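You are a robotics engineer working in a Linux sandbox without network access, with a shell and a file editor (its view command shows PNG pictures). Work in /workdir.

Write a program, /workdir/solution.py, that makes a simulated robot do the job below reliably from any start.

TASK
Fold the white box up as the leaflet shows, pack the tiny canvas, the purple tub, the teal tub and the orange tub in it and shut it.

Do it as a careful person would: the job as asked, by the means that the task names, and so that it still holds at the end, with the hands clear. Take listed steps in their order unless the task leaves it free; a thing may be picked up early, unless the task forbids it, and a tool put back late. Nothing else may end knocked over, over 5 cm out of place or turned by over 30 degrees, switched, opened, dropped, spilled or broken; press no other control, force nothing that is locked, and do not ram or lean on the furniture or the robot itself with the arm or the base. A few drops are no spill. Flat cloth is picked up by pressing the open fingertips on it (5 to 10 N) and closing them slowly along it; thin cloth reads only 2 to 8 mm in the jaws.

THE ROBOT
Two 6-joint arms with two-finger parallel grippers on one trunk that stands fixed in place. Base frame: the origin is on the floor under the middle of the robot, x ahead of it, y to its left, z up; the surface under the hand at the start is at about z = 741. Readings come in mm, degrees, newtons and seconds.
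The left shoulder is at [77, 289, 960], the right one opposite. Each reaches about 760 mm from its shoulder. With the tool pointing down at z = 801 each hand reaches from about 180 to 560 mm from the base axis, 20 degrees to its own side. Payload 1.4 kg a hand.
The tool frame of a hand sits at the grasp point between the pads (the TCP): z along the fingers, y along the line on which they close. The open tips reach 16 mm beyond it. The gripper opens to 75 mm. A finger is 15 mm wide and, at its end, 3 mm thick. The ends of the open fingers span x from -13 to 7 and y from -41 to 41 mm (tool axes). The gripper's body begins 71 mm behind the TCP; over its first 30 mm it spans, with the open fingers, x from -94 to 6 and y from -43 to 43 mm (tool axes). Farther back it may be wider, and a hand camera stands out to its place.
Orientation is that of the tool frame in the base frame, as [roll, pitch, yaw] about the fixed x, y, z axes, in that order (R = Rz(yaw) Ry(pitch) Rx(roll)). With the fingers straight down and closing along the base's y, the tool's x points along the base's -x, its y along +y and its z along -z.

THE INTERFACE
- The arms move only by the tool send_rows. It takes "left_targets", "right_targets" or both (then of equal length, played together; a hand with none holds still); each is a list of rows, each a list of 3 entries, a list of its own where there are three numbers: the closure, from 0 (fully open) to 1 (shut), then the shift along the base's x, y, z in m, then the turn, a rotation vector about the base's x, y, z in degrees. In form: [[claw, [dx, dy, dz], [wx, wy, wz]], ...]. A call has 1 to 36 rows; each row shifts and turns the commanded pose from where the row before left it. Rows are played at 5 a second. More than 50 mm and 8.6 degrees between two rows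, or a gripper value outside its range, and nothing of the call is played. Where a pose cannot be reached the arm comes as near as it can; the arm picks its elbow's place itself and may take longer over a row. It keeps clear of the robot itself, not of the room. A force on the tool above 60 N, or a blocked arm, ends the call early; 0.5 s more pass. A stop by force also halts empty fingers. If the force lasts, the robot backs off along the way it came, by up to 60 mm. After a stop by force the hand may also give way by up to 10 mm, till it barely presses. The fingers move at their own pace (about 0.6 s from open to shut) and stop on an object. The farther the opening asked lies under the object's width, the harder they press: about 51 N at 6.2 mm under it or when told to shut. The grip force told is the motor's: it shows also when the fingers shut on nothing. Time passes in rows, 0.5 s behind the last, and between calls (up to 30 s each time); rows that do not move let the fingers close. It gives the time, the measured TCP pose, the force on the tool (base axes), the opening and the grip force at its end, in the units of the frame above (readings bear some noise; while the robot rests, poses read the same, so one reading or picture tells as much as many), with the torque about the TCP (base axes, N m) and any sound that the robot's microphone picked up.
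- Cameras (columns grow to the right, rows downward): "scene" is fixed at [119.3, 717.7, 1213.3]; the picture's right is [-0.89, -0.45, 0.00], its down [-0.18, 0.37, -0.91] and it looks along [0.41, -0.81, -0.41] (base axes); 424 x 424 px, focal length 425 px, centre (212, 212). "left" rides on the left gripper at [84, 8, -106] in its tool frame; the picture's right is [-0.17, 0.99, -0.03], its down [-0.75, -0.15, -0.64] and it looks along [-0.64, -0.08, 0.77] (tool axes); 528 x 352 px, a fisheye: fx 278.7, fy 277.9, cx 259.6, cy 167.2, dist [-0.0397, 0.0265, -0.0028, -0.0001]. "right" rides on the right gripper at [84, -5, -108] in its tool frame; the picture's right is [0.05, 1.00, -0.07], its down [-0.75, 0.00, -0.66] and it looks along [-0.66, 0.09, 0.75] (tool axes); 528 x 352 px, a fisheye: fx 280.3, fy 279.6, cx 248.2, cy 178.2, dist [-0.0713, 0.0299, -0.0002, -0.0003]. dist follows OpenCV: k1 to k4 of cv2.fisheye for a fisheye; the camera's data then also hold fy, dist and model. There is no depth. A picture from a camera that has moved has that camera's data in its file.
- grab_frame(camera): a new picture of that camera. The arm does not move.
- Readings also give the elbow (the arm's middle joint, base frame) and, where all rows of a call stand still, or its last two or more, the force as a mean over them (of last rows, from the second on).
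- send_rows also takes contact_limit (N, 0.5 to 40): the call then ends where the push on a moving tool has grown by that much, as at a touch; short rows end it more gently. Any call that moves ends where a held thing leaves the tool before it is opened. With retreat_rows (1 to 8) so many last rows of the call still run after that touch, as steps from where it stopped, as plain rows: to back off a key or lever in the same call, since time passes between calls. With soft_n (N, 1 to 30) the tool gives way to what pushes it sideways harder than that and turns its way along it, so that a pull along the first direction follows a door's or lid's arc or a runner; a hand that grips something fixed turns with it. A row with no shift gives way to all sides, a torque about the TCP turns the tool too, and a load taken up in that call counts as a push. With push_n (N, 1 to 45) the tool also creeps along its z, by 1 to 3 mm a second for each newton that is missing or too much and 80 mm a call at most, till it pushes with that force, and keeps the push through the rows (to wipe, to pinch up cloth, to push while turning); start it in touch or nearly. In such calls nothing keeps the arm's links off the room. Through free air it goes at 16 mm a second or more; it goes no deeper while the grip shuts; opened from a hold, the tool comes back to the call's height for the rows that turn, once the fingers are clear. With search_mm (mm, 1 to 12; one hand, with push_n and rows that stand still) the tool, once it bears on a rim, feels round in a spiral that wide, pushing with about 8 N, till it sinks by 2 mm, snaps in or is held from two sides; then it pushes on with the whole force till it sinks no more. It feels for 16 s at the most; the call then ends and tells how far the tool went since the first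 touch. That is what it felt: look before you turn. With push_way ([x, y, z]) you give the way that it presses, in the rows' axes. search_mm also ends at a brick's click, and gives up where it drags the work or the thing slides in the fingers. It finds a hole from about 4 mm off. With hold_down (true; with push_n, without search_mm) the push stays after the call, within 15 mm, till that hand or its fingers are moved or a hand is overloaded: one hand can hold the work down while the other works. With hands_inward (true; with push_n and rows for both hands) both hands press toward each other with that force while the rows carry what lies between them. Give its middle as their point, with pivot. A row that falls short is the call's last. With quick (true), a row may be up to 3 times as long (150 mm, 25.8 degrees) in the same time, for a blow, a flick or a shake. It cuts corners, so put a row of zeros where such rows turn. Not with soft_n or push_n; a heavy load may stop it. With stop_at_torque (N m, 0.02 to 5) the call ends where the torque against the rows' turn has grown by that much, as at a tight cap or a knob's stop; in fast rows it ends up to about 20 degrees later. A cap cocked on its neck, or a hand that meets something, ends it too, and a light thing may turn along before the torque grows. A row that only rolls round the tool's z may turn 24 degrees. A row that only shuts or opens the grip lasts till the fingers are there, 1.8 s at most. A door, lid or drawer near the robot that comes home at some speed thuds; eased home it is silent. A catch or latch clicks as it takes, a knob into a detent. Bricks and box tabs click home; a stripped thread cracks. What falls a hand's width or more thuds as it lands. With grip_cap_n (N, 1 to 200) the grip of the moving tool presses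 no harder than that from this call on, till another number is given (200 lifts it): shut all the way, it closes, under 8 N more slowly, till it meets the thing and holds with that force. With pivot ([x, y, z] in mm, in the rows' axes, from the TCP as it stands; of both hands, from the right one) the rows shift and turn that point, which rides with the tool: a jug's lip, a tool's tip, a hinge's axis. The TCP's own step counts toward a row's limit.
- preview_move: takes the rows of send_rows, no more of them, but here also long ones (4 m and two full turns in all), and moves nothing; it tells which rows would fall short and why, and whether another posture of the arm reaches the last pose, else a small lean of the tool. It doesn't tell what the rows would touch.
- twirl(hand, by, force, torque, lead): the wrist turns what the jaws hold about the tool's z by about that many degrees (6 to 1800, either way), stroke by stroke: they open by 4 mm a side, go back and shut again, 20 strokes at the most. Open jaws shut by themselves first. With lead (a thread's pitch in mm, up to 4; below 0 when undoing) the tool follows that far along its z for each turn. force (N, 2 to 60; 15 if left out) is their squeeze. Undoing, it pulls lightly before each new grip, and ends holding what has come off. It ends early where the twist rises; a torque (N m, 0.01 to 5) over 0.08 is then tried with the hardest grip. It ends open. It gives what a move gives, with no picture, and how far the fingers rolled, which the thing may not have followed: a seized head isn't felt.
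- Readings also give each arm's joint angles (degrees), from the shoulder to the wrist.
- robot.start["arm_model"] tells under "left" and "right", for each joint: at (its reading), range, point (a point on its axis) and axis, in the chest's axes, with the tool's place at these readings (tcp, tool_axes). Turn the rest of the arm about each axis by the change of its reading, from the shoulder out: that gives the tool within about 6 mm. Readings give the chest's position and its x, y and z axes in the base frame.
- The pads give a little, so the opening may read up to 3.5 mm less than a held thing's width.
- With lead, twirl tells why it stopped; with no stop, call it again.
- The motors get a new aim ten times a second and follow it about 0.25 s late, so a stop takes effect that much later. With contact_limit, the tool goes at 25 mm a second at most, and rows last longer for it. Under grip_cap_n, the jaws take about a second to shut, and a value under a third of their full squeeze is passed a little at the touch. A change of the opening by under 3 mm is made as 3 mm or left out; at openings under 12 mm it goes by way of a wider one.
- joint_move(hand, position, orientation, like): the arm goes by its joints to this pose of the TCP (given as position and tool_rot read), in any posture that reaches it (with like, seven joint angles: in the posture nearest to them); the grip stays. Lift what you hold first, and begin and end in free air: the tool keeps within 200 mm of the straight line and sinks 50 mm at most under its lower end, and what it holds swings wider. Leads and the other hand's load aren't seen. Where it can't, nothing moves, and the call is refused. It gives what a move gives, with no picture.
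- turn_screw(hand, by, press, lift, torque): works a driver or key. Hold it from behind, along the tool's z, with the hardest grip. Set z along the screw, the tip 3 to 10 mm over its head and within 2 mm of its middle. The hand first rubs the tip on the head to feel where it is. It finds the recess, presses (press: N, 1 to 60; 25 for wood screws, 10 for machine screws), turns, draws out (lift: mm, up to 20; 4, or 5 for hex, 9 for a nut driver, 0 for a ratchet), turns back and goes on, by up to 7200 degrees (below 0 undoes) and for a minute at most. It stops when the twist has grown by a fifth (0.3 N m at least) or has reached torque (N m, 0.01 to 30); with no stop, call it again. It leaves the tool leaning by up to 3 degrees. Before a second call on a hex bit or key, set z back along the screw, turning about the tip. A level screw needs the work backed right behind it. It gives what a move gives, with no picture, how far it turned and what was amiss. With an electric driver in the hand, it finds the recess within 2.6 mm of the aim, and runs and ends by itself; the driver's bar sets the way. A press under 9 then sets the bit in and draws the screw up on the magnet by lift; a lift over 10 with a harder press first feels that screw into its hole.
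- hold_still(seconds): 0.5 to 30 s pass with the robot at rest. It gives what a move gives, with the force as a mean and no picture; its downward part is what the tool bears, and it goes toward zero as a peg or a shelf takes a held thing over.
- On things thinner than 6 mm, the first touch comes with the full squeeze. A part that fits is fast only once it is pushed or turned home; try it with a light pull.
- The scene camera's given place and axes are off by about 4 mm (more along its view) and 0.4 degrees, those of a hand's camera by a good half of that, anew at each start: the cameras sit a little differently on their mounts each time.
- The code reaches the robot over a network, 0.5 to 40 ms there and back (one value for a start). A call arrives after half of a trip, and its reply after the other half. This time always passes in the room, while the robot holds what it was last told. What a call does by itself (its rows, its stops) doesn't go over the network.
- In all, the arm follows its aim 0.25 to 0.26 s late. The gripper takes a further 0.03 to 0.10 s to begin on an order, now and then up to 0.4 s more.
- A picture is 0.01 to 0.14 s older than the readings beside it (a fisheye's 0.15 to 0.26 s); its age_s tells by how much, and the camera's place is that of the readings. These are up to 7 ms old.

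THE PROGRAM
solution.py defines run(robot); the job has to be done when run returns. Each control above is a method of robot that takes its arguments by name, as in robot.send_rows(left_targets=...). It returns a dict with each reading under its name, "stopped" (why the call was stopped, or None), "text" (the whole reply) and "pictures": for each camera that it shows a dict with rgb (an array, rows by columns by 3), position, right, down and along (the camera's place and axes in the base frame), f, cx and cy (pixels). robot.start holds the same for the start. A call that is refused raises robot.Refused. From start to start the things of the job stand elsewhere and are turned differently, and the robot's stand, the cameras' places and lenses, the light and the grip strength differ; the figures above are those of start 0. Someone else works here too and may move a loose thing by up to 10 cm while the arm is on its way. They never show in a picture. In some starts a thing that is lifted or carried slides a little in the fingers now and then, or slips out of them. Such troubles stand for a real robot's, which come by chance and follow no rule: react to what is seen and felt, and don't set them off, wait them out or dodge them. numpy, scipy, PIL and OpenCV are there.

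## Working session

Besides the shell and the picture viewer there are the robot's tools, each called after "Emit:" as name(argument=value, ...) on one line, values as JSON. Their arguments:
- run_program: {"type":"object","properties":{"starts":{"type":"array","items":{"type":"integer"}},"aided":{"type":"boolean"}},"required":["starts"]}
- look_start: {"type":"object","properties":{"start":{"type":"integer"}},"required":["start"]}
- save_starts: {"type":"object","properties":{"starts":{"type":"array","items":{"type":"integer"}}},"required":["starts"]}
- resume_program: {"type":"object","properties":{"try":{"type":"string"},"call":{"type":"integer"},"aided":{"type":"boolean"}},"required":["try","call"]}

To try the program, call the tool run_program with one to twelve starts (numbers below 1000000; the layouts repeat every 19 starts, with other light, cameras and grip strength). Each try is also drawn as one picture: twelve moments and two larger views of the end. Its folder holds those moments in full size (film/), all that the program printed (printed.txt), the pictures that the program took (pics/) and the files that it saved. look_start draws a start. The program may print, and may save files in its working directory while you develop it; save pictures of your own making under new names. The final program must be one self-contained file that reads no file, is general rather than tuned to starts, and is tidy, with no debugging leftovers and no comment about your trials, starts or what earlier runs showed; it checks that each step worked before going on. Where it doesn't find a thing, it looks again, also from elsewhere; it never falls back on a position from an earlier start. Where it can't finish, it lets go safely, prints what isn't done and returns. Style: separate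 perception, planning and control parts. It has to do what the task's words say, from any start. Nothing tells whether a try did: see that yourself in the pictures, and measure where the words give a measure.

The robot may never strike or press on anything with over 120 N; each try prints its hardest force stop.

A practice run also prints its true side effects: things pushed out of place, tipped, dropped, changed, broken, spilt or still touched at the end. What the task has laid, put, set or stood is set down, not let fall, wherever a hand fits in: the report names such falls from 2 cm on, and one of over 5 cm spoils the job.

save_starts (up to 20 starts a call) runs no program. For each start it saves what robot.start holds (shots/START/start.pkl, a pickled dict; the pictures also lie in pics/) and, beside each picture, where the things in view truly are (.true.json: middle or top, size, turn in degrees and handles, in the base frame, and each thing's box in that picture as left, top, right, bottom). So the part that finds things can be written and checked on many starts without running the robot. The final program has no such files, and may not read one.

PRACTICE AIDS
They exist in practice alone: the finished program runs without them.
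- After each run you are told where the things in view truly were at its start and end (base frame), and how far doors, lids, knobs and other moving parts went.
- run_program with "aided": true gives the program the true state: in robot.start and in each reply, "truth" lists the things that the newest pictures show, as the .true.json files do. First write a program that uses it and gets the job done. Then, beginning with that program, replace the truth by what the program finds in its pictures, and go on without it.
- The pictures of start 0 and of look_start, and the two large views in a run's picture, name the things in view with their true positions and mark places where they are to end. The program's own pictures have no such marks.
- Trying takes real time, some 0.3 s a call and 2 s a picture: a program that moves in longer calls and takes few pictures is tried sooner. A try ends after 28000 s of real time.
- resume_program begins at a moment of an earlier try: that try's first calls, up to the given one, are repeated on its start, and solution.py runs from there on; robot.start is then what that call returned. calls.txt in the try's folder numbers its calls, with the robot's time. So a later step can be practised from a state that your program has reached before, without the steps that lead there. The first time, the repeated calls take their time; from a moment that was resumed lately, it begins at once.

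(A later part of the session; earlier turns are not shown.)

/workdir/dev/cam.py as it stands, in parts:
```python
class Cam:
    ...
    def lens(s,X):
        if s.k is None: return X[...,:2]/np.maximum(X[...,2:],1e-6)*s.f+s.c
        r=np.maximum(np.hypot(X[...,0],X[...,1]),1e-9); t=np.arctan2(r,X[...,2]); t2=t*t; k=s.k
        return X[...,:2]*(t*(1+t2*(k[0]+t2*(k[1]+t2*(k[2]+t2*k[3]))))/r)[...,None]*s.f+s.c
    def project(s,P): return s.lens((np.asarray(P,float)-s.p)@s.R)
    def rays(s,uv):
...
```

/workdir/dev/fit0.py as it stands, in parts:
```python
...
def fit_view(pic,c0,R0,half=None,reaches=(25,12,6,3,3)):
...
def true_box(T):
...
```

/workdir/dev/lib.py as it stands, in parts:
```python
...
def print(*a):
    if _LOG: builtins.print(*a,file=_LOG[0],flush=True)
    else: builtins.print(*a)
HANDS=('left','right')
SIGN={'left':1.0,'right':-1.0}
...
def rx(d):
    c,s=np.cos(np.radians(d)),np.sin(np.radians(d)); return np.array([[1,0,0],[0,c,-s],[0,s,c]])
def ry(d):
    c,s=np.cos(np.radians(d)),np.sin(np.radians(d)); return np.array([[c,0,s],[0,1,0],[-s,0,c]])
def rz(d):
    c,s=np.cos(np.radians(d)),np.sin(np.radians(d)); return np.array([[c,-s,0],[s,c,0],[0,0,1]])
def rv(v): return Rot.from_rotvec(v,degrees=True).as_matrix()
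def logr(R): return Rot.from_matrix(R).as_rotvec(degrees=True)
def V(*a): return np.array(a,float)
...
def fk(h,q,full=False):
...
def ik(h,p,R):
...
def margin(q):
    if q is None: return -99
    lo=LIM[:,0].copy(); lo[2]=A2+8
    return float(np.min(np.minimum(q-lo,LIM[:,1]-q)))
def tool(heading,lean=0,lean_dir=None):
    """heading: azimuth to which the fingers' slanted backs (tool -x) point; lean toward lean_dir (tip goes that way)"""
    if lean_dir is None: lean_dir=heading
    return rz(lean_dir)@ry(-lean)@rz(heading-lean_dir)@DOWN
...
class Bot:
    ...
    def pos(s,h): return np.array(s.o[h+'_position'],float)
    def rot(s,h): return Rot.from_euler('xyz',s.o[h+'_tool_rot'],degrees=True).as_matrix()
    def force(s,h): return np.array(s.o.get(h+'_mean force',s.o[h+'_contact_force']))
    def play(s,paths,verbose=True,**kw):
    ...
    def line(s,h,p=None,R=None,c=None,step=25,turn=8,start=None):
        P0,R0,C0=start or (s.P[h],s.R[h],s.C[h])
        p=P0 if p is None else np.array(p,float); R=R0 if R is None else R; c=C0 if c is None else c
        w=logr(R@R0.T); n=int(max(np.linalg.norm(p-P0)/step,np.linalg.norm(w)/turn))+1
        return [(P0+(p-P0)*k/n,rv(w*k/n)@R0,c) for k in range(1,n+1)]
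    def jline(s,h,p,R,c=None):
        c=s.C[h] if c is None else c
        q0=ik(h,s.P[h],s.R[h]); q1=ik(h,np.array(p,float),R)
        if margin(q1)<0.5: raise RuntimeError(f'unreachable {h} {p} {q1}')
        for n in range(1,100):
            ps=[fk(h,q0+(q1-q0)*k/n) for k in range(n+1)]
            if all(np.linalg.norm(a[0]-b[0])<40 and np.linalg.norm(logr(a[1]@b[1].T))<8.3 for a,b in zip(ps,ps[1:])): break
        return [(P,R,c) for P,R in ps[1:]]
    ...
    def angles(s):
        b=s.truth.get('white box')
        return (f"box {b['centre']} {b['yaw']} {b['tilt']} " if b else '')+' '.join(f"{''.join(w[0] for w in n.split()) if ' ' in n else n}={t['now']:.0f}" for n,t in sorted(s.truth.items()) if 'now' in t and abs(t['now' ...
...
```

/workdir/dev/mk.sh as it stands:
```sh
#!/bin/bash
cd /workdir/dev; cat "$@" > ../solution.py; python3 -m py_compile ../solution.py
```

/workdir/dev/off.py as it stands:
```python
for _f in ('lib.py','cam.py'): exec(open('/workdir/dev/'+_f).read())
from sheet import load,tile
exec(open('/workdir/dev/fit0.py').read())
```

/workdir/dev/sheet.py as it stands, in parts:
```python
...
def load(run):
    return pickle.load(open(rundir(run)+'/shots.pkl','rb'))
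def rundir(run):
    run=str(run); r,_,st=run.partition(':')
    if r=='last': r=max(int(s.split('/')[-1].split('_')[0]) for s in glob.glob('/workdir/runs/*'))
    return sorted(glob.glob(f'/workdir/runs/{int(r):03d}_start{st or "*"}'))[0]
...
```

View /workdir/v/s.png

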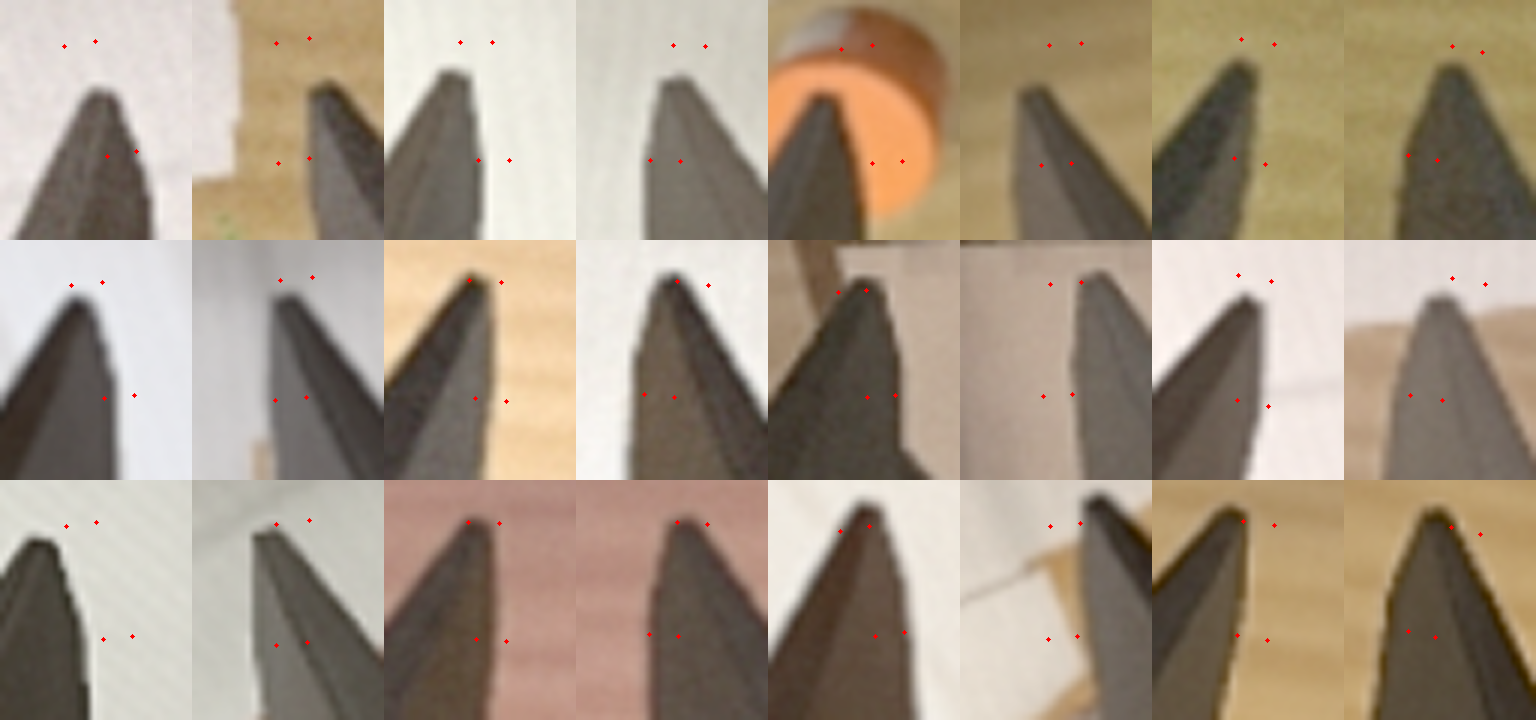

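```bash
cd /workdir/dev; cat > calib0.py <<'EOF'
TIP=V(5.0,39.0,15.0)
def find_tip(cam,p,R,y):
    """cam nominal, p,R read tool pose; returns pixel of the finger's tip or None"""
    c=cam.project(p+R@V(TIP[0],y,TIP[2])); d=cam.project(p+R@V(TIP[0]-8,y+np.sign(y)*1.5,TIP[2]-5))-c; d/=np.linalg.norm(d); n=V(d[1],-d[0])
    a,b=np.meshgrid(np.arange(-24,24.1,.25),np.arange(-22,34,.25)); m=(c+a[...,None]*n+b[...,None]*d).astype(np.float32)
    g=cv2.GaussianBlur(cv2.remap(cam.rgb.max(2).astype(np.float32),m[...,0],m[...,1],cv2.INTER_LINEAR),(0,0),2)
    dark=np.percentile(g[-40:],15); bg=np.median(g[:40])
    if bg<dark*1.6+15: return None
    for _ in range(2):
        lab,k=ndimage.label(g<(dark+bg)/2); ids=lab[-1][lab[-1]>0]
        if not len(ids): return None
        M=lab==np.bincount(ids).argmax(); w=M.sum(1); top=np.argmax(w>=8)
        if top<12 or top>len(w)-50: return None
        col=int(np.nonzero(M[top+6])[0].mean())
        bg=np.median(g[max(top-16,0):top-8,max(col-10,0):col+10]); dark=np.median(g[top+16:top+32][M[top+16:top+32]])
    if not (16<w[top+10]<42 and 36<w[top+40]<80): return None
    return c+a[0][M[top+6]].mean()*n+b[top,0]*d
EOF
echo "exec(open('/workdir/dev/calib0.py').read())" >> off.py; python3 - <<'EOF'
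from off import *
out=[]
for i in range(20):
    d=pickle.load(open(f'../shots/{i}/start.pkl','rb'))
    for h in HANDS:
        c=Cam(d['pictures'][h]); p=V(*d[h+'_position']); R=Rot.from_euler('xyz',d[h+'_tool_rot'],degrees=True).as_matrix()
        t=[find_tip(c,p,R,s*39) for s in (-1,1)]
        if t[0] is None or t[1] is None: print(i,h,'none'); continue
        r=c.rays(np.array(t))@R; o=(c.p-p)@R
        l=np.linalg.lstsq(np.c_[-r[0],r[1]],V(0,78,0),rcond=None)[0]; mid=o+(r[0]*l[0]+r[1]*l[1])/2
        out.append(np.r_[mid,r[1]*l[1]-r[0]*l[0],o,d[h+'_finger_gap'],c.R[:,2]@R*100])
out=np.array(out); print(out[:8]); print(out.mean(0),out.std(0),out.min(0),out.max(0),sep='\n')
S=load('4:0')
for h in HANDS:
    T=[]
    for s in S:
        if s['cam']!=h: continue
        d=s['o'];c=Cam(s['pic']);p=V(*d[h+'_position']); R=Rot.from_euler('xyz',d[h+'_tool_rot'],degrees=True).as_matrix()
        t=[find_tip(c,p,R,s*39) for s in (-1,1)]
        if t[0] is not None and t[1] is not None: T.append(np.r_[t[0],t[1]])
    print(len(T),np.median(T,0),np.std(T,0).round(2)*10)
EOF
```

```text
3 left none
7 left none
8 left none
8 right none
13 right none
14 right none
[[   4.4    1.7   12.3    0.3   78.     0.2   84.8    7.6 -106.    74.9  -63.6   -8.4   76.7]
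 [   5.5   -1.6   13.3   -0.3   78.    -0.2   84.9   -5.5 -107.8   74.9  -65.5    8.8   75. ]
 [   3.9   -3.4   13.8    0.2   78.     0.1   79.7    2.  -107.3   75.   -61.1  -10.6   78.5]
 [   5.1   -0.9   15.5    0.3   78.     0.2   85.7  -14.2 -109.5   75.   -57.1    3.2   82. ]
 [   5.7   -1.1   15.7   -0.2   78.    -0.1   86.     7.  -111.2   75.   -53.8  -10.4   83.6]
 [   6.1   -1.3   18.5    0.2   78.     0.1   88.8   -6.4 -110.4   75.   -60.8    9.6   78.8]
 [   3.5   -1.    18.4    0.1   78.     0.1   85.8   -3.  -109.4   74.9  -57.5   11.    81.1]
 [   8.2   -3.    12.6    0.2   78.     0.1   79.5   11.5 -106.9   75.   -54.6   -1.7   83.8]]Traceback (most recent call last):
  File "<stdin>", line 12, in <module>
TypeError: print() got an unexpected keyword argument 'sep'
```

```bash
cd /workdir/dev; cat > model0.py <<'EOF'
# x: 0-5 offsets, 6-8 base, 9-10 tilt, 11-12 sag, 13-15 link lengths
def true_pose(h,x,p,R):
    q=ik(h,p,R); _,_,P,A=fk(h,q,True)
    w=[(0.45,(P[3]+P[4])/2),(0.4,P[4]+R[:,2]*10),(0.7,P[4]+R[:,2]*80)]
    dq=x[:6].copy()
    for k,i in enumerate((3,4)): dq[i]+=x[11+k]*sum(np.cross(c-P[i],V(0,0,-9.81e-3*m))@A[i] for m,c in w[k:])
    p,R,P,A=fk(h,q+dq,True)
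    for k in range(3): e=P[k+2]-P[k+1]; p=p+x[13+k]*e/np.linalg.norm(e)
    T=rx(x[9])@ry(x[10])
    return P[0]+x[6:9]+T@(p-P[0]),T@R
def motor_pose(h,x,p,R):
    a,B=p.copy(),R.copy()
    for _ in range(3):
        if ik(h,a,B) is None: raise RuntimeError(f'unreachable {h} {p}')
        tp,tR=true_pose(h,x,a,B); a=a+p-tp; B=R@tR.T@B
    return a,B
EOF
echo "exec(open('/workdir/dev/model0.py').read())" >> off.py; cat > t4.py <<'EOF'
from off import *
np.set_printoptions(precision=2)
out=[]
for i in range(20):
    d=pickle.load(open(f'../shots/{i}/start.pkl','rb'))
    for h in HANDS:
        c=Cam(d['pictures'][h]); p=V(*d[h+'_position']); R=Rot.from_euler('xyz',d[h+'_tool_rot'],degrees=True).as_matrix()
        t=[find_tip(c,p,R,s*39) for s in (-1,1)]
        if t[0] is None or t[1] is None: continue
        r=c.rays(np.array(t))@R; o=(c.p-p)@R
        l=np.linalg.lstsq(np.c_[-r[0],r[1]],V(0,78,0),rcond=None)[0]; out.append(o+(r[0]*l[0]+r[1]*l[1])/2)
print(np.mean(out,0),np.std(out,0))
CAL={}
mu=np.r_[np.zeros(9),0,-.9,.65,.8,np.zeros(9)]; sd=np.r_[.7,1,1,1.5,1.5,1.5,6,3,4,.4,.4,.2,.3,1.5,1.5,1.5,2.5,2.5,2.5,.4,.4,.4]
for run in ('4:0','4:11','4:3'):
    S=load(run); c0,y=true_box(S[-1]['truth']); Rb=rz(y)
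    for h in HANDS:
        ds=[];T=[]
        for s in S:
            if s['cam']!=h: continue
            d=s['o'];c=Cam(s['pic']);p=V(*d[h+'_position']); R=Rot.from_euler('xyz',d[h+'_tool_rot'],degrees=True).as_matrix()
            t=[find_tip(c,p,R,k*39) for k in (-1,1)]
            if t[0] is not None and t[1] is not None: T.append(t)
            f=fit_view(s['pic'],c0,Rb)
            if f is None or f['rms']>0.8 or f['n']<70: continue
            ds.append((p,R,(c.p-p)@R,R.T@c.R,f['cam'].p,f['cam'].R,np.linalg.inv(np.linalg.cholesky(f['cov']*6+np.diag([.35,.35,.35,.08,.08,.08])**2))))
        T=np.median(T,0); mo=np.mean([d[2] for d in ds],0); mR=Rot.from_matrix([d[3] for d in ds]).mean().as_matrix()
        def res(x):
            r=[(x-mu)/sd]; o=mo+x[16:19]; M=rv(x[19:22])@mR
            for p,R,_,_,cp,cR,W in ds:
                tp,tR=true_pose(h,x,p,R); r.append(W@np.r_[tp+tR@o-cp,logr(tR@M@cR.T)])
            r.append((c.lens((np.array([TIP*[1,-1,1],TIP])-o)@M)-T).ravel()/0.15)
            return np.concatenate(r)
        r=least_squares(res,mu,loss='soft_l1',f_scale=2); print(run,h,r.x,np.sqrt(np.mean(r.fun[22:]**2)).round(2),r.fun[-4:])
        CAL[int(run[2:]),h]=dict(x=r.x,o=mo+r.x[16:19],M=rv(r.x[19:22])@mR)
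pickle.dump(CAL,open('CAL.pkl','wb'))
EOF
python3 t4.py
```

```text
[ 6.6  -0.96 15.26] [2.29 1.81 2.44]
4:0 left [ 0.52  0.74 -0.16 -0.57  0.69  2.23 -0.96  1.33 -4.5  -0.07 -1.04  0.62  1.1  -0.79 -1.76 -1.51  1.84 -1.78  2.84 -0.09 -0.43  0.06] 1.17 [ 1.45 -0.02 -1.99  1.27]
4:0 right [-0.38  1.38 -0.57  1.9  -1.5  -0.23  5.55 -0.63 -2.53 -0.33 -1.16  0.61  0.83  0.36 -0.64  0.09  0.34  1.57  0.57  0.18 -0.17 -0.3 ] 1.23 [ 4.73  0.98 -3.23  0.43]
4:11 left [ 0.03  0.92  0.13  1.36  0.12  0.46  6.76 -0.15 -4.03 -0.04 -1.35  0.75  0.88 -1.76 -1.66 -1.33 -4.56 -2.98  0.49  0.17 -0.14 -0.02] 1.29 [ 2.08  0.27 -2.11  0.62]
4:11 right [-0.03  1.23 -0.2  -0.11 -0.44  2.27 -0.99 -1.46 -0.05 -0.34 -1.05  0.59  0.83  1.14 -0.65  0.1   0.83 -0.79 -0.16  0.03 -0.01 -0.03] 1.26 [ 1.94  0.86 -4.58  0.64]
4:3 left [ 0.16  0.84 -0.15 -1.22 -0.49  0.44 -3.04  2.05 -1.89 -0.07 -0.79  0.64  0.63 -0.91 -1.36 -1.73 -3.42 -2.77 -0.03  0.06 -0.21 -0.36] 1.4 [ 1.8   0.35 -3.47  0.97]
4:3 right [ -0.8    0.97  -0.13  -2.53  -1.85   0.33 -11.96   0.62  -0.99  -0.32  -1.1    0.54   1.15   1.79  -1.22   0.38   2.07  -0.33  -4.48  -0.4    0.03  -0.06] 1.57 [ 3.62  1.33 -2.56 -0.02]
```

```bash
cd /workdir/dev; sed -i 's/TIP=V(5.0,39.0,15.0)/TIP=V(6.3,38.75,15.5)/' calib0.py; python3 t4.py | cut -c1-200 | head -3; cat > tb.py <<'EOF'
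END=[V(x,y,16) for x in (-6,6.5) for y in (-2.5,2.5)]
class TB:
    """commands in true coordinates of the finger's end (middle), z = height of its lowest corner"""
    def __init__(s,b,start):
        s.b=b; C=pickle.load(open('/workdir/dev/CAL.pkl','rb')); s.cal={h:C[start,h] for h in HANDS}; s.frame()
    def frame(s):
        t=s.b.truth['white box']; s.c=V(*t['centre'])-V(0,0,1); s.yaw=t['yaw']; s.Rb=rz(s.yaw)
    def W(s,x,y,z): return s.c+s.Rb@V(x,y,z)
    def off(s,R): o=R@V(0,0,16); o[2]=min((R@e)[2] for e in END); return o
    def m(s,h,p,R): return motor_pose(h,s.cal[h]['x'],np.array(p,float)-s.off(R),R)
    def tip(s,h):
        p,R=true_pose(h,s.cal[h]['x'],s.b.pos(h),s.b.rot(h)); return (p+s.off(R)-s.c)@s.Rb
    def jgo(s,h,p,R,c=None,**k): return s.b.jgo(h,*s.m(h,s.W(*p),R),c,verbose=False,**k)
    def rows(s,h,pts,step=15,turn=8,wait=0):
        l=[];st=None
        for p,R,c in pts:
            l+=s.b.line(h,*s.m(h,s.W(*p),R),c,step,turn,start=st); st=l[-1]
        return l+[l[-1]]*wait
    def path(s,h,pts,step=15,turn=8,wait=0,tag='',**k):
        o=s.b.play({h:s.rows(h,pts,step,turn,wait)},verbose=False,**k); s.say(h,pts[-1][0],tag); return o
    def both(s,L,R,step=15,turn=8,wait=0,tag='',**k):
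        o=s.b.play({'left':s.rows('left',L,step,turn,wait),'right':s.rows('right',R,step,turn,wait)},verbose=False,**k); s.say('left',L[-1][0],tag); s.say('right',R[-1][0],tag); return o
    def say(s,h,p,tag=''):
        print(f"#{s.b.n} t={s.b.o['t']} {tag} {h[0]} cmd",V(*p),'at',s.tip(h),'F',s.b.force(h)@s.Rb,'gap',s.b.o[h+'_finger_gap'])
    def go(s,h,p,R,c=None,**k): return s.path(h,[(p,R,c)],**k)
    def look(s,*cams,tag=''):
        for c in cams: s.b.look(c,tag)
        print('    ',len(s.b.shots)-1,tag,s.b.angles())
EOF
cat > e3.py <<'EOF'
def main(b):
    t=TB(b,0); t.c=V(418.7,14.1,741); t.Rb=rz(-178.41)
    RH=tool(50,25); RL=tool(-90,20,0)
    t.jgo('right',(0,55,40),RH,1); t.jgo('left',(150,-45,40),RL,1)
    for z in (10,5,3,1,-1,-3,-6): t.go('right',(0,55,z),RH,wait=2)
    for z in (10,5,3,1,-1,-3): t.go('left',(146,-45,z),RL,wait=2)
    t.look('left','right')
    for x in (142,139,136,133): t.go('left',(x,-45,-2),RL,wait=2); t.look('left')
    for a in (10,20,35,50,70,90,110):
        r=46; t.go('left',(88+r*np.cos(np.radians(a)),-45,r*np.sin(np.radians(a))*0.9),RL,step=4); t.look('left',tag=f'a{a}')
    t.look('scene')
    t.go('left',(150,-45,45),RL,step=8); t.look('left','scene')
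    for i in range(2): b.r.hold_still(seconds=10); t.look('left')
EOF
./mk.sh lib.py model0.py tb.py e3.py
```

```text
[ 6.59 -0.97 15.26] [2.28 1.82 2.41]
4:0 left [ 0.51  0.79 -0.2  -0.65  0.69  2.23 -1.45  1.53 -2.65 -0.04 -0.98  0.68  1.25 -0.59 -1.36 -1.93  2.34 -1.83  4.42 -0.09 -0.44  0.07] 1.14 [-0.1  -0.45 -0.43  0.36]
4:0 right [-0.36  1.4  -0.58  1.89 -1.5  -0.21  5.02 -0.95 -1.71 -0.33 -1.15  0.64  0.99  0.62 -0.   -1.05  0.76  1.62  2.37  0.18 -0.17 -0.32] 1.12 [ 2.22  0.6  -1.5  -0.04]
```

Emit:
run_program(starts=[0], aided=true)

```text
start 0: the program ran to its end; ended at 4 s after 2 calls; force stops 0; side effects: none; picture: runs/005_start0/film.png
truly, at the start (base frame, mm): white box middle [419.0, 14.0, 742.0], turned -178.0 degrees; tiny canvas middle [610.0, 36.0, 750.0], turned 74.0 degrees; white box inside top [419.0, 13.0, 743.0], turned -178.0 degrees; purple tub middle [638.0, -117.0, 756.0], turned -65.0 degrees; teal tub middle [730.0, 181.0, 756.0], turned -159.0 degrees; orange tub middle [679.0, -1.0, 756.0], turned 34.0 degrees; white box right back ear middle [310.0, -94.0, 742.0], turned to 0.0 degrees (shut 90.0, open 0.0); white box right lid wing middle [322.0, -200.0, 742.0], turned to 0.0 degrees (shut 90.0, open 0.0); white box back wall middle [422.0, -92.0, 742.0], turned to -0.0 degrees (shut 90.0, open 0.0); white box right side middle [307.0, 11.0, 742.0], turned to -0.0 degrees (shut 90.0, open 0.0); white box right front ear middle [304.0, 117.0, 742.0], turned to -0.0 degrees (shut 90.0, open 0.0); white box lid middle [424.0, -194.0, 742.0], turned to 0.0 degrees (shut 90.0, open 0.0); white box front wall middle [416.0, 120.0, 742.0], turned to -0.0 degrees (shut 90.0, open 0.0); white box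 wall top middle [415.0, 148.0, 742.0], turned to -0.0 degrees (shut 90.0, open 0.0); white box inner wall middle [414.0, 176.0, 742.0], turned to -0.0 degrees (shut 90.0, open 0.0); white box left back ear middle [533.0, -88.0, 742.0], turned to 0.0 degrees (shut 90.0, open 0.0)
truly, at the end (base frame, mm): white box middle [419.0, 14.0, 742.0], turned -178.0 degrees; tiny canvas middle [610.0, 36.0, 750.0], turned 74.0 degrees; white box inside top [419.0, 13.0, 743.0], turned -178.0 degrees; purple tub middle [638.0, -117.0, 756.0], turned -65.0 degrees; teal tub middle [730.0, 181.0, 756.0], turned -159.0 degrees; orange tub middle [679.0, -1.0, 756.0], turned 34.0 degrees; white box back wall middle [422.0, -92.0, 742.0], turned to -0.0 degrees (shut 90.0, open 0.0); white box right back ear middle [310.0, -94.0, 742.0], turned to 0.0 degrees (shut 90.0, open 0.0); white box left back ear middle [533.0, -88.0, 742.0], turned to 0.0 degrees (shut 90.0, open 0.0); white box right side middle [307.0, 11.0, 742.0], turned to -0.0 degrees (shut 90.0, open 0.0); white box left side middle [531.0, 17.0, 742.0], turned to -0.0 degrees (shut 90.0, open 0.0); white box right front ear middle [304.0, 117.0, 742.0], turned to -0.0 degrees (shut 90.0, open 0.0); white box lid middle [424.0, -194.0, 742.0], turned to 0.0 degrees (shut 90.0, open 0.0); white box front wall middle [416.0, 120.0, 742.0], turned to -0.0 degrees (shut 90.0, open 0.0); white box right lid wing middle [322.0, -200.0, 742.0], turned to 0.0 degrees (shut 90.0, open 0.0); white box left lid wing middle [527.0, -194.0, 742.0], turned to 0.0 degrees (shut 90.0, open 0.0)
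truly, parts that move: white box right back ear turns from 90 (shut) to 0 (open) degrees: 0 at the start, 0 to 0 on the way, 0 at the end; white box right lid wing turns from 90 (shut) to 0 (open) degrees: 0 at the start, 0 to 0 on the way, 0 at the end; white box back wall turns from 90 (shut) to 0 (open) degrees: -0 at the start, -0 to -0 on the way, -0 at the end; white box right side turns from 90 (shut) to 0 (open) degrees: -0 at the start, -0 to -0 on the way, -0 at the end; white box right front ear turns from 90 (shut) to 0 (open) degrees: -0 at the start, -0 to -0 on the way, -0 at the end; white box lid turns from 90 (shut) to 0 (open) degrees: 0 at the start, 0 to 0 on the way, 0 at the end; white box front wall turns from 90 (shut) to 0 (open) degrees: -0 at the start, -0 to -0 on the way, -0 at the end; white box wall top turns from 90 (shut) to 0 (open) degrees: -0 at the start, -0 to -0 on the way, -0 at the end
```

```bash
cd /workdir/dev; cat > lg <<'EOF'
#!/bin/bash
cat $(cd /workdir/dev; python3 -c "from sheet import rundir; print(rundir('${1:-last}'))")/log.txt
EOF
chmod +x lg; ./lg; python3 sheet.py last "[0,1,5,6,8,10,12,13,15]"
```

```text
#2 t=3.8 left cmd [263.6  54.2 797. ] err [36.4 26.9 95. ] [-9.6  9.2 50.8] F [ 0.9 -0.7  0.8] gap 0.0 ['left hand out of reach, approached as far as the arm can: row 6 (row 6: the arm would meet the other arm; short by 16.0 mm and 6.0 degrees)']
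ERR shortTraceback (most recent call last):
  File "/workdir/dev/sheet.py", line 17, in <module>
    s=S[k]; im=s['pic']['rgb'][:,:,::-1]
      ~^^^
IndexError: list index out of range
```

View /workdir/v/s.png

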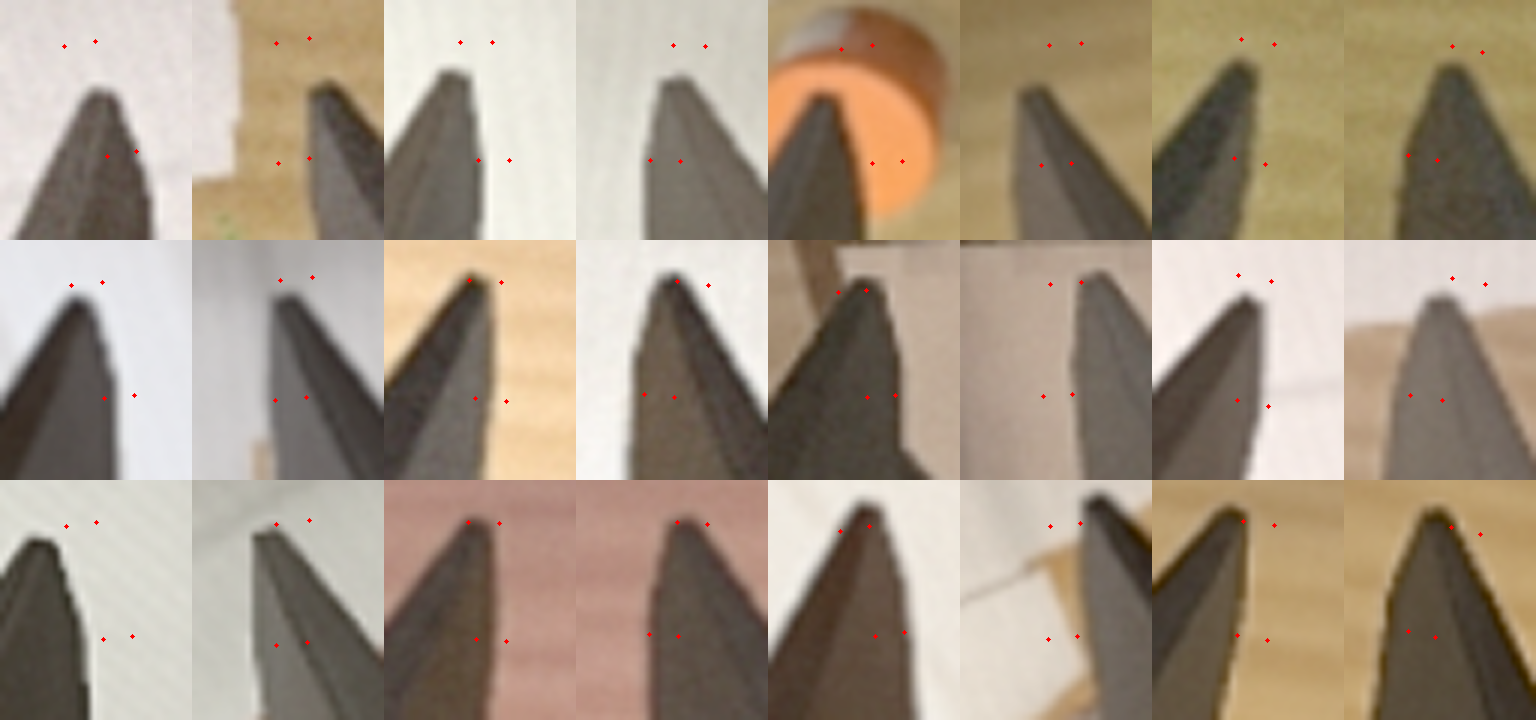

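```bash
cd /workdir/dev; cat > e4.py <<'EOF'
import re
def spheres(h,p,R,c):
    q=ik(h,p,R); _,_,P,A=fk(h,q,True); g=37.5*(1-c)
    L=[(0,s*g,8,9) for s in(1,-1)]+[(-10,s*(g+5),-20,18) for s in(1,-1)]+[(x,s*(g+8),-58,22) for s in(1,-1) for x in (-12,-45,-78)]+[(-44,0,-95,45),(-44,0,-130,35),(-44,0,-166,45),(88,0,-110,18),(40,0,-115,12)]
    S=[np.r_[p+R@V(*l[:3]),l[3]] for l in L]+[np.r_[P[3]+(P[2]-P[3])*t,40] for t in (0,.2,.4,.6,.8,1)]
    return np.array(S)
def gap(a,b): return (np.linalg.norm(a[:,None,:3]-b[None,:,:3],axis=2)-a[:,None,3]-b[None,:,3]).min()
def main(b):
    rng=np.random.default_rng(5); data=[]; t0=time.time()
    def rnd(h,lo,hi):
        while 1:
            p=rng.uniform(lo,hi); az=np.degrees(np.arctan2(p[1]-300*SIGN[h],p[0]-60))
            R=tool(az+rng.uniform(-115,115),rng.uniform(0,55),az+rng.normal()*70)
            if margin(ik(h,p,R))>3: return p,R
    def rows(h,l):
        P,R=b.P[h],b.R[h]; out=[]
        for p,r,c in l: out.append([float(c),[float(x) for x in (p-P)/1000],[float(x) for x in logr(r@R.T)]]); P,R=p,r
        return out
    def lead(h,p,R):
        q0=ik(h,b.P[h],b.R[h]);q1=ik(h,p,R); return [(*fk(h,q0+(q1-q0)*k/5),b.C[h]) for k in range(1,6)]
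    for cl,cr in ((1,1),(0,0),(1,0)):
        b.play({h:b.jline(h,V(300,330*SIGN[h],930),tool(0),c)+[(V(300,330*SIGN[h],930),tool(0),c)]*4 for h,c in zip(HANDS,(cl,cr))})
        n=0
        while n<500:
            if n%4==3:
                h=HANDS[n//4%2]; p,R=rnd(h,V(250,-350,750),V(330,350,900)); d=V(-1,rng.normal()*.3,rng.normal()*.1-(p[2]-750)/250); d/=np.linalg.norm(d)
                l=[(p+d*6*k,R,b.C[h]) for k in range(1,32)]; l=l[:([margin(ik(h,x[0],R))>2 for x in l]+[False]).index(False)]
                if len(l)<15: continue
                paths={h:lead(h,p,R)+l}
            else:
                pl,Rl=rnd('left',V(280,-80,750),V(500,150,880)); pr,Rr=rnd('right',pl+V(-120,-200,-60),pl+V(120,-20,60))
                g=gap(spheres('left',pl,Rl,cl),spheres('right',pr,Rr,cr))
                if abs(g-5)>12: continue
                if np.linalg.norm(pl-pr)>130 and rng.random()<0.7: continue
                paths={}
                for h,p,R in (('left',pl,Rl),('right',pr,Rr)):
                    l=[(p+V(0,SIGN[h]*(40-2.2*k),0),R,b.C[h]) for k in range(32)]
                    if min(margin(ik(h,x[0],R)) for x in l)>2: paths[h]=lead(h,*l[0][:2])+l[1:]
                if len(paths)<2: continue
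            n+=1
            try: o=b.r.preview_move(**{h+'_targets':rows(h,l) for h,l in paths.items()})
            except b.r.Refused as e: print('refused',e); continue
            data.append((paths,o['text']))
            if n<8: print(time.time()-t0,o['text'])
            if time.time()-t0>1500: break
    pickle.dump(data,open('coll.pkl','wb'))
EOF
./mk.sh lib.py e4.py
```

```text
(no output)
```

Emit:
run_program(starts=[0], aided=true)

```text
start 0: the program ran to its end; ended at 72 s after 1503 calls; force stops 0; side effects: none; picture: runs/006_start0/film.png
truly, at the start (base frame, mm): white box middle [419.0, 14.0, 742.0], turned -178.0 degrees; tiny canvas middle [610.0, 36.0, 750.0], turned 74.0 degrees; white box inside top [419.0, 13.0, 743.0], turned -178.0 degrees; purple tub middle [638.0, -117.0, 756.0], turned -65.0 degrees; teal tub middle [730.0, 181.0, 756.0], turned -159.0 degrees; orange tub middle [679.0, -1.0, 756.0], turned 34.0 degrees; white box right back ear middle [310.0, -94.0, 742.0], turned to 0.0 degrees (shut 90.0, open 0.0); white box right lid wing middle [322.0, -200.0, 742.0], turned to 0.0 degrees (shut 90.0, open 0.0); white box back wall middle [422.0, -92.0, 742.0], turned to -0.0 degrees (shut 90.0, open 0.0); white box right side middle [307.0, 11.0, 742.0], turned to -0.0 degrees (shut 90.0, open 0.0); white box right front ear middle [304.0, 117.0, 742.0], turned to -0.0 degrees (shut 90.0, open 0.0); white box lid middle [424.0, -194.0, 742.0], turned to 0.0 degrees (shut 90.0, open 0.0); white box front wall middle [416.0, 120.0, 742.0], turned to -0.0 degrees (shut 90.0, open 0.0); white box wall top middle [415.0, 148.0, 742.0], turned to -0.0 degrees (shut 90.0, open 0.0); white box inner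 wall middle [414.0, 176.0, 742.0], turned to -0.0 degrees (shut 90.0, open 0.0); white box left back ear middle [533.0, -88.0, 742.0], turned to 0.0 degrees (shut 90.0, open 0.0)
truly, at the end (base frame, mm): white box middle [419.0, 14.0, 742.0], turned -178.0 degrees; tiny canvas middle [610.0, 36.0, 750.0], turned 74.0 degrees; white box inside top [419.0, 13.0, 743.0], turned -178.0 degrees; teal tub middle [730.0, 181.0, 756.0], turned -159.0 degrees; orange tub middle [679.0, -1.0, 756.0], turned 34.0 degrees; white box right lid wing middle [322.0, -200.0, 742.0], turned to 0.0 degrees (shut 90.0, open 0.0); white box lid flap middle [427.0, -291.0, 742.0], turned to 0.0 degrees (shut 90.0, open 0.0); white box lid middle [424.0, -194.0, 742.0], turned to 0.0 degrees (shut 90.0, open 0.0); white box inner wall middle [414.0, 176.0, 742.0], turned to -0.0 degrees (shut 90.0, open 0.0); white box right front ear middle [304.0, 117.0, 742.0], turned to -0.0 degrees (shut 90.0, open 0.0); white box wall top middle [415.0, 148.0, 742.0], turned to -0.0 degrees (shut 90.0, open 0.0); white box right back ear middle [310.0, -94.0, 742.0], turned to 0.0 degrees (shut 90.0, open 0.0); white box front wall middle [416.0, 120.0, 742.0], turned to -0.0 degrees (shut 90.0, open 0.0); white box left lid wing middle [527.0, -194.0, 742.0], turned to 0.0 degrees (shut 90.0, open 0.0); white box back wall middle [422.0, -92.0, 742.0], turned to -0.0 degrees (shut 90.0, open 0.0); white box left front ear middle [527.0, 124.0, 742.0], turned to -0.0 degrees (shut 90.0, open 0.0)
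truly, parts that move: white box right back ear turns from 90 (shut) to 0 (open) degrees: 0 at the start, 0 to 0 on the way, 0 at the end; white box right lid wing turns from 90 (shut) to 0 (open) degrees: 0 at the start, 0 to 0 on the way, 0 at the end; white box back wall turns from 90 (shut) to 0 (open) degrees: -0 at the start, -0 to -0 on the way, -0 at the end; white box right side turns from 90 (shut) to 0 (open) degrees: -0 at the start, -0 to -0 on the way, -0 at the end; white box right front ear turns from 90 (shut) to 0 (open) degrees: -0 at the start, -0 to -0 on the way, -0 at the end; white box lid turns from 90 (shut) to 0 (open) degrees: 0 at the start, 0 to 0 on the way, 0 at the end; white box front wall turns from 90 (shut) to 0 (open) degrees: -0 at the start, -0 to -0 on the way, -0 at the end; white box wall top turns from 90 (shut) to 0 (open) degrees: -0 at the start, -0 to -0 on the way, -0 at the end
```

```bash
cd /workdir/dev; ./lg | cut -c1-600 | head -8
```

```text
#1 t=2.8 left cmd [300. 330. 930.] err [ 0.1 -2.6  0.7] [0.5 0.  0.1] F [ 1.2 -0.4  0.2] gap 0.0 
#1 t=2.8 right cmd [ 300. -330.  930.] err [-1.1  0.5  0.2] [-0.3  0.2 -0.1] F [ 1.3 -0.2  0.4] gap 0.0 
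1.2880685329437256 every row is in reach
1.4889881610870361 every row is in reach
1.6755619049072266 every row is in reach
1.9410123825073242 left hand would fall short: row 5, 6, 7, 8, 9, 10, 11, 12, 13, 14, 15, 16, 17, 18, 19, 20, 21, 22, 23, 24, 25, 26, 27, 28, 29, 30, 31, 32, 33, 34, 35, 36 (row 5: the arm would meet the robot's body; short by 64.0 mm and 8.0 degrees; no clear posture reaches the last pose from here)
2.0879786014556885 every row is in reach
2.266772747039795 every row is in reach
```

```bash
cd /workdir/dev; cat > t5.py <<'EOF'
from off import *
exec(open('e4.py').read())
import collections
D=pickle.load(open('../runs/006_start0/coll.pkl','rb'))
cnt=collections.Counter(); G=[];F=[]
for paths,t in D:
    m=re.findall(r'\(row (\d+): ([^;]*);',t); cnt[len(paths),tuple(sorted(set(x[1] for x in m)))]+=1
    if len(paths)==2:
        if m and 'other' in t:
            k=min(int(x[0]) for x in m)
            if k>6: G.append(gap(*[spheres(h,*paths[h][k-1]) for h in HANDS]))
        elif not m: F.append(gap(*[spheres(h,*paths[h][-1]) for h in HANDS]))
print(cnt); print(len(G),np.percentile(G,[0,10,50,90,100]) if G else '',np.percentile(F,[0,10,50,90,100]))
print([t for p,t in D if 'other' in t][:2])
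EOF
python3 t5.py
```

```text
Counter({(2, ()): 1015, (1, ("the arm would meet the robot's body",)): 366, (2, ("the arm would meet the robot's body",)): 65, (2, ('the arm would meet the other arm',)): 40, (2, ('the arm would meet the other arm', "the arm would meet the robot's body")): 5, (1, ('the arm would meet the other arm',)): 5, (1, ()): 4})
3 [-12.8  -8.2  10.3  37.9  44.8] [-61.  -41.8 -24.3  -5.1  37.2]
['left hand would fall short: row 5, 6 (row 5: the arm would meet the other arm; short by 50.0 mm and 19.0 degrees; another posture of the arm reaches the last pose)', "right hand would fall short: row 5, 6, 7, 8, 9, 10, 11, 12, 13, 14, 15, 16, 17, 18, 19, 20, 21, 22, 23, 24, 25, 26, 27, 28, 29, 30, 31, 32, 33, 34, 35, 36 (row 5: the arm would meet the robot's body; short by 48.0 mm and 7.0 degrees; another posture of the arm reaches the last pose)"]
```

```bash
cd /workdir/dev; python3 - <<'EOF'
s=open('e4.py').read()
i=s.index("    for cl,cr in")
s=s[:i]+'''    for it in range(48):
        f,h=HANDS if it%2 else HANDS[::-1]; C={f:float(it%3>0),h:float(it%5>1)}
        b.play({k:b.jline(k,V(300,330*SIGN[k],930),tool(0),C[k])+[(V(300,330*SIGN[k],930),tool(0),C[k])]*3 for k in HANDS},verbose=False)
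        while 1:
            pf,Rf=rnd(f,V(380,-40,850),V(450,40,880))
            if (pf+Rf@V(84,0,-106))[0]>230 and (pf+Rf@V(-44,0,-240))[0]>200: break
        b.jgo(f,pf,Rf,verbose=False); Sf=spheres(f,pf,Rf,C[f]); n=0;tr=0
        while n<28 and tr<20000:
            tr+=1
            p,R=rnd(h,pf+V(-120,SIGN[h]*70-90,-70),pf+V(120,SIGN[h]*70+90,70))
            if abs(gap(spheres(h,p,R,C[h]),Sf)-10)>10: continue
            if np.linalg.norm(p-pf)>100 and rng.random()<0.8: continue
            l=[(p+V(0,SIGN[h]*(60-3.2*k),0),R,C[h]) for k in range(32)]
            if min(margin(ik(h,x[0],R)) for x in l)<2: continue
            l=lead(h,*l[0][:2])+l[1:]; n+=1
            o=b.r.preview_move(**{h+'_targets':rows(h,l)})
            data.append(({h:l,f:[(b.pos(f),b.rot(f),C[f])]*36},o['text']))
        pickle.dump(data,open('coll.pkl','wb'))
'''
open('e5.py','w').write(s)
EOF
./mk.sh lib.py e5.py
```

```text
(no output)
```

Emit:
run_program(starts=[0], aided=true)

```text
start 0: the program ran to its end; ended at 402 s after 1440 calls; force stops 0; side effects: none; picture: runs/007_start0/film.png
truly, at the start (base frame, mm): white box middle [419.0, 14.0, 742.0], turned -178.0 degrees; tiny canvas middle [610.0, 36.0, 750.0], turned 74.0 degrees; white box inside top [419.0, 13.0, 743.0], turned -178.0 degrees; purple tub middle [638.0, -117.0, 756.0], turned -65.0 degrees; teal tub middle [730.0, 181.0, 756.0], turned -159.0 degrees; orange tub middle [679.0, -1.0, 756.0], turned 34.0 degrees; white box right back ear middle [310.0, -94.0, 742.0], turned to 0.0 degrees (shut 90.0, open 0.0); white box right lid wing middle [322.0, -200.0, 742.0], turned to 0.0 degrees (shut 90.0, open 0.0); white box back wall middle [422.0, -92.0, 742.0], turned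 to -0.0 degrees (shut 90.0, open 0.0); white box right side middle [307.0, 11.0, 742.0], turned to -0.0 degrees (shut 90.0, open 0.0); white box right front ear middle [304.0, 117.0, 742.0], turned to -0.0 degrees (shut 90.0, open 0.0); white box lid middle [424.0, -194.0, 742.0], turned to 0.0 degrees (shut 90.0, open 0.0); white box front wall middle [416.0, 120.0, 742.0], turned to -0.0 degrees (shut 90.0, open 0.0); white box wall top middle [415.0, 148.0, 742.0], turned to -0.0 degrees (shut 90.0, open 0.0); white box inner wall middle [414.0, 176.0, 742.0], turned to -0.0 degrees (shut 90.0, open 0.0); white box left back ear middle [533.0, -88.0, 742.0], turned to 0.0 degrees (shut 90.0, open 0.0)
truly, at the end (base frame, mm): white box middle [419.0, 14.0, 742.0], turned -178.0 degrees; tiny canvas middle [610.0, 36.0, 750.0], turned 74.0 degrees; white box inside top [419.0, 13.0, 743.0], turned -178.0 degrees; purple tub middle [638.0, -117.0, 756.0], turned -65.0 degrees; teal tub middle [730.0, 181.0, 756.0], turned -159.0 degrees; orange tub middle [679.0, -1.0, 756.0], turned 34.0 degrees; white box right side middle [307.0, 11.0, 742.0], turned to -0.0 degrees (shut 90.0, open 0.0); white box back wall middle [422.0, -92.0, 742.0], turned to -0.0 degrees (shut 90.0, open 0.0); white box right back ear middle [310.0, -94.0, 742.0], turned to 0.0 degrees (shut 90.0, open 0.0); white box front wall middle [416.0, 120.0, 742.0], turned to -0.0 degrees (shut 90.0, open 0.0); white box left side middle [531.0, 17.0, 742.0], turned to -0.0 degrees (shut 90.0, open 0.0); white box right front ear middle [304.0, 117.0, 742.0], turned to -0.0 degrees (shut 90.0, open 0.0); white box wall top middle [415.0, 148.0, 742.0], turned to -0.0 degrees (shut 90.0, open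 0.0); white box left back ear middle [533.0, -88.0, 742.0], turned to 0.0 degrees (shut 90.0, open 0.0); white box inner wall middle [414.0, 176.0, 742.0], turned to -0.0 degrees (shut 90.0, open 0.0); white box lid middle [424.0, -194.0, 742.0], turned to 0.0 degrees (shut 90.0, open 0.0)
truly, parts that move: white box right back ear turns from 90 (shut) to 0 (open) degrees: 0 at the start, 0 to 0 on the way, 0 at the end; white box right lid wing turns from 90 (shut) to 0 (open) degrees: 0 at the start, 0 to 0 on the way, 0 at the end; white box back wall turns from 90 (shut) to 0 (open) degrees: -0 at the start, -0 to -0 on the way, -0 at the end; white box right side turns from 90 (shut) to 0 (open) degrees: -0 at the start, -0 to -0 on the way, -0 at the end; white box right front ear turns from 90 (shut) to 0 (open) degrees: -0 at the start, -0 to -0 on the way, -0 at the end; white box lid turns from 90 (shut) to 0 (open) degrees: 0 at the start, 0 to 0 on the way, 0 at the end; white box front wall turns from 90 (shut) to 0 (open) degrees: -0 at the start, -0 to -0 on the way, -0 at the end; white box wall top turns from 90 (shut) to 0 (open) degrees: -0 at the start, -0 to -0 on the way, -0 at the end
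```

```bash
cd /workdir/dev; ./lg | cut -c1-300 | head -5; sed -i 's/006_start0/007_start0/; $d' t5.py; python3 t5.py
```

```text
Counter({(2, ('the arm would meet the other arm',)): 706, (2, ()): 637, (2, ("the arm would meet the robot's body",)): 1})
557 [-33.9 -15.4   5.6  33.1  60.4] [-39.3 -25.1 -11.1  10.6  33.6]
```

```bash
cd /workdir/dev; cat > t6.py <<'EOF'
from off import *
import re,sys
def frames(h,p,R,c):
    q=ik(h,p,R); _,_,P,A=fk(h,q,True); g=37.5*(1-c); s=SIGN[h]
    u=(P[3]-P[4])/74; f=(P[3]-P[2])/L2
    return np.array([np.c_[R,p+R[:,1]*g],np.c_[R*[1,-1,1],p-R[:,1]*g],np.c_[R,p],np.c_[s*A[4],np.cross(-R[:,2],s*A[4]),-R[:,2],P[4]],np.c_[s*A[4],A[3],u,P[4]],np.c_[f,A[3],np.cross(f,A[3]),P[3]]])
def segd(a0,a1,b0,b1):
    d1=a1-a0;d2=b1-b0;r=a0-b0; a=(d1*d1).sum(-1)+1e-9;e=(d2*d2).sum(-1)+1e-9;f=(d2*r).sum(-1);c=(d1*r).sum(-1);b=(d1*d2).sum(-1)
    s=np.clip((b*f-c*e)/(a*e-b*b+1e-9),0,1); t=np.clip((b*s+f)/e,0,1); s=np.clip((b*t-c)/a,0,1)
    return np.linalg.norm(r+d1*s[...,None]-d2*t[...,None],axis=-1)
if __name__=='__main__':
    D=pickle.load(open('../runs/007_start0/coll.pkl','rb')); X=[];Y=[]
    for paths,t in D:
        m=re.findall(r'\(row (\d+): ([^;]*);',t)
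        if m and 'other arm' in t:
            k=int(m[0][0])
            if k>6: X.append([(frames(h,*paths[h][k-1])+frames(h,*paths[h][k-2]))/2 for h in HANDS]);Y.append(0)
        elif not m: X.append([frames(h,*paths[h][-1]) for h in HANDS]);Y.append(1)
    X=np.array(X);Y=np.array(Y)
    caps=[(0,[-3,3,5,-10,8,-60,14]),(0,[-20,8,-40,-80,8,-65,18]),(2,[-10,0,-90,-80,0,-90,40]),(2,[-44,0,-90,-44,0,-160,40]),(2,[0,0,-115,88,0,-110,15]),(3,[0,0,0,0,0,-30,35]),(4,[40,0,0,40,0,60,35]),(5,[0,0,0,-200,0,0,40])]
    def gaps(x,full=False):
        x=x.reshape(-1,7); fr=[c[0] for c in caps]; x=np.r_[x,x[np.array(fr)==0]]; fr=fr+[1]*fr.count(0)
        F=X[:,:,fr]; a=np.einsum('nhkij,kj->nhki',F[...,:3],x[:,:3])+F[...,3]; b=np.einsum('nhkij,kj->nhki',F[...,:3],x[:,3:6])+F[...,3]
        d=segd(a[:,0,:,None],b[:,0,:,None],a[:,1,None],b[:,1,None])-x[:,6,None]-x[None,:,6]
        return d if full else d.min((1,2))
    x0=np.array([c[1] for c in caps],float).ravel(); best=None; rng=np.random.default_rng(0)
    for tr in range(4):
        def res(x): g=gaps(x); return np.r_[np.where(Y==0,g,np.minimum(g,0)),(x-x0)*0.03]
        x=(x0 if best is None else best.x)+rng.normal(size=x0.shape)*6*(tr>0)
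        for fs in (8,2): r=least_squares(res,x,loss='soft_l1',f_scale=fs,max_nfev=18); x=r.x
        print(r.cost,np.percentile(gaps(x)[Y==0],[0,2,10,50,90,98,100]))
        if best is None or r.cost<best.cost: best=r
    d=gaps(best.x,True)[Y==0]; k=d.reshape(len(d),-1).argmin(1); n=d.shape[1]
    print(best.x.reshape(-1,7)); print(np.bincount(np.r_[k//n,k%n]))
EOF
time python3 t6.py; python3 - <<'EOF'
import pickle,re
D=pickle.load(open('/workdir/runs/007_start0/coll.pkl','rb'))
print([re.findall(r'\(row.*',t)[0][:90] for p,t in D if 'other arm' in t][:12])
EOF
```

```text
2499.600379659326 [-15.3  -8.3  -4.    0.4   5.9  12.   51.7]
2188.6014401988195 [-13.2  -7.7  -3.8   0.3   5.4  10.2  15.1]
2174.9617671910764 [-15.5  -7.4  -4.    0.4   5.7   8.8  13.4]
1921.7221728086747 [-18.1  -8.1  -3.7   0.3   4.5   8.5  16.2]
[[  19.5  -32.1  169.1   -9.5   50.3  -74.1    0.7]
 [ 108.8   27.1  -14.3  -95.3   36.4  -68.9    0.7]
 [ -57.3   55.6  -84.9 -104.9    6.6  -86.1    1.1]
 [ -83.5  -14.4 -100.1  -74.5    4.4 -181.9    2.6]
 [ -10.    -2.9 -134.7  101.1    0.5 -118.6    1.2]
 [  24.3   -1.2   -5.7    4.5    4.9   -7.2   25.7]
 [  73.3    0.5   -6.2   70.6   -0.7   26.3   28.5]
 [   8.7   -0.1   -5.9 -143.4   -0.9   99.5   46.7]]
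[ 64  95  54   9  72  55 486 130  66  83]
['(row 4: the arm would meet the other arm; short by 52.0 mm and 9.0 degrees; another postur', '(row 7: the arm would meet the other arm; short by 6.0 mm and 0.0 degrees; another posture', '(row 17: the arm would meet the other arm; short by 4.0 mm and 0.0 degrees; no clear postu', '(row 3: the arm would meet the other arm; short by 12.0 mm and 2.0 degrees; no clear postu', '(row 15: the arm would meet the other arm; short by 3.0 mm and 0.0 degrees; no clear postu', '(row 24: the arm would meet the other arm; short by 5.0 mm and 0.0 degrees; no clear postu', '(row 21: the arm would meet the other arm; short by 5.0 mm and 0.0 degrees; no clear postu', '(row 4: the arm would meet the other arm; short by 53.0 mm and 10.0 degrees; another postu', '(row 4: the arm would meet the other arm; short by 49.0 mm and 8.0 degrees; another postur', '(row 23: the arm would meet the other arm; short by 6.0 mm and 0.0 degrees; no clear postu', '(row 7: the arm would meet the other arm; short by 5.0 mm and 0.0 degrees; another posture', '(row 5: the arm would meet the other arm; short by 4.0 mm and 1.0 degrees; another posture']
real	5m4.655s
user	2m35.828s
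sys	0m42.840s
```

```bash
cd /workdir/dev; python3 - <<'EOF'
s=open('e3.py').read()
s=s.replace("""    RH=tool(50,25); RL=tool(-90,20,0)
    t.jgo('right',(0,55,40),RH,1); t.jgo('left',(150,-45,40),RL,1)""","""    RH=tool(70,30); RL=rx(-20)@tool(-90,20,0)
    t.jgo('left',(150,-45,40),RL,1); t.jgo('right',(0,55,40),RH,1)""")
open('e3.py','w').write(s)
EOF
./mk.sh lib.py model0.py tb.py e3.py
```

```text
(no output)
```

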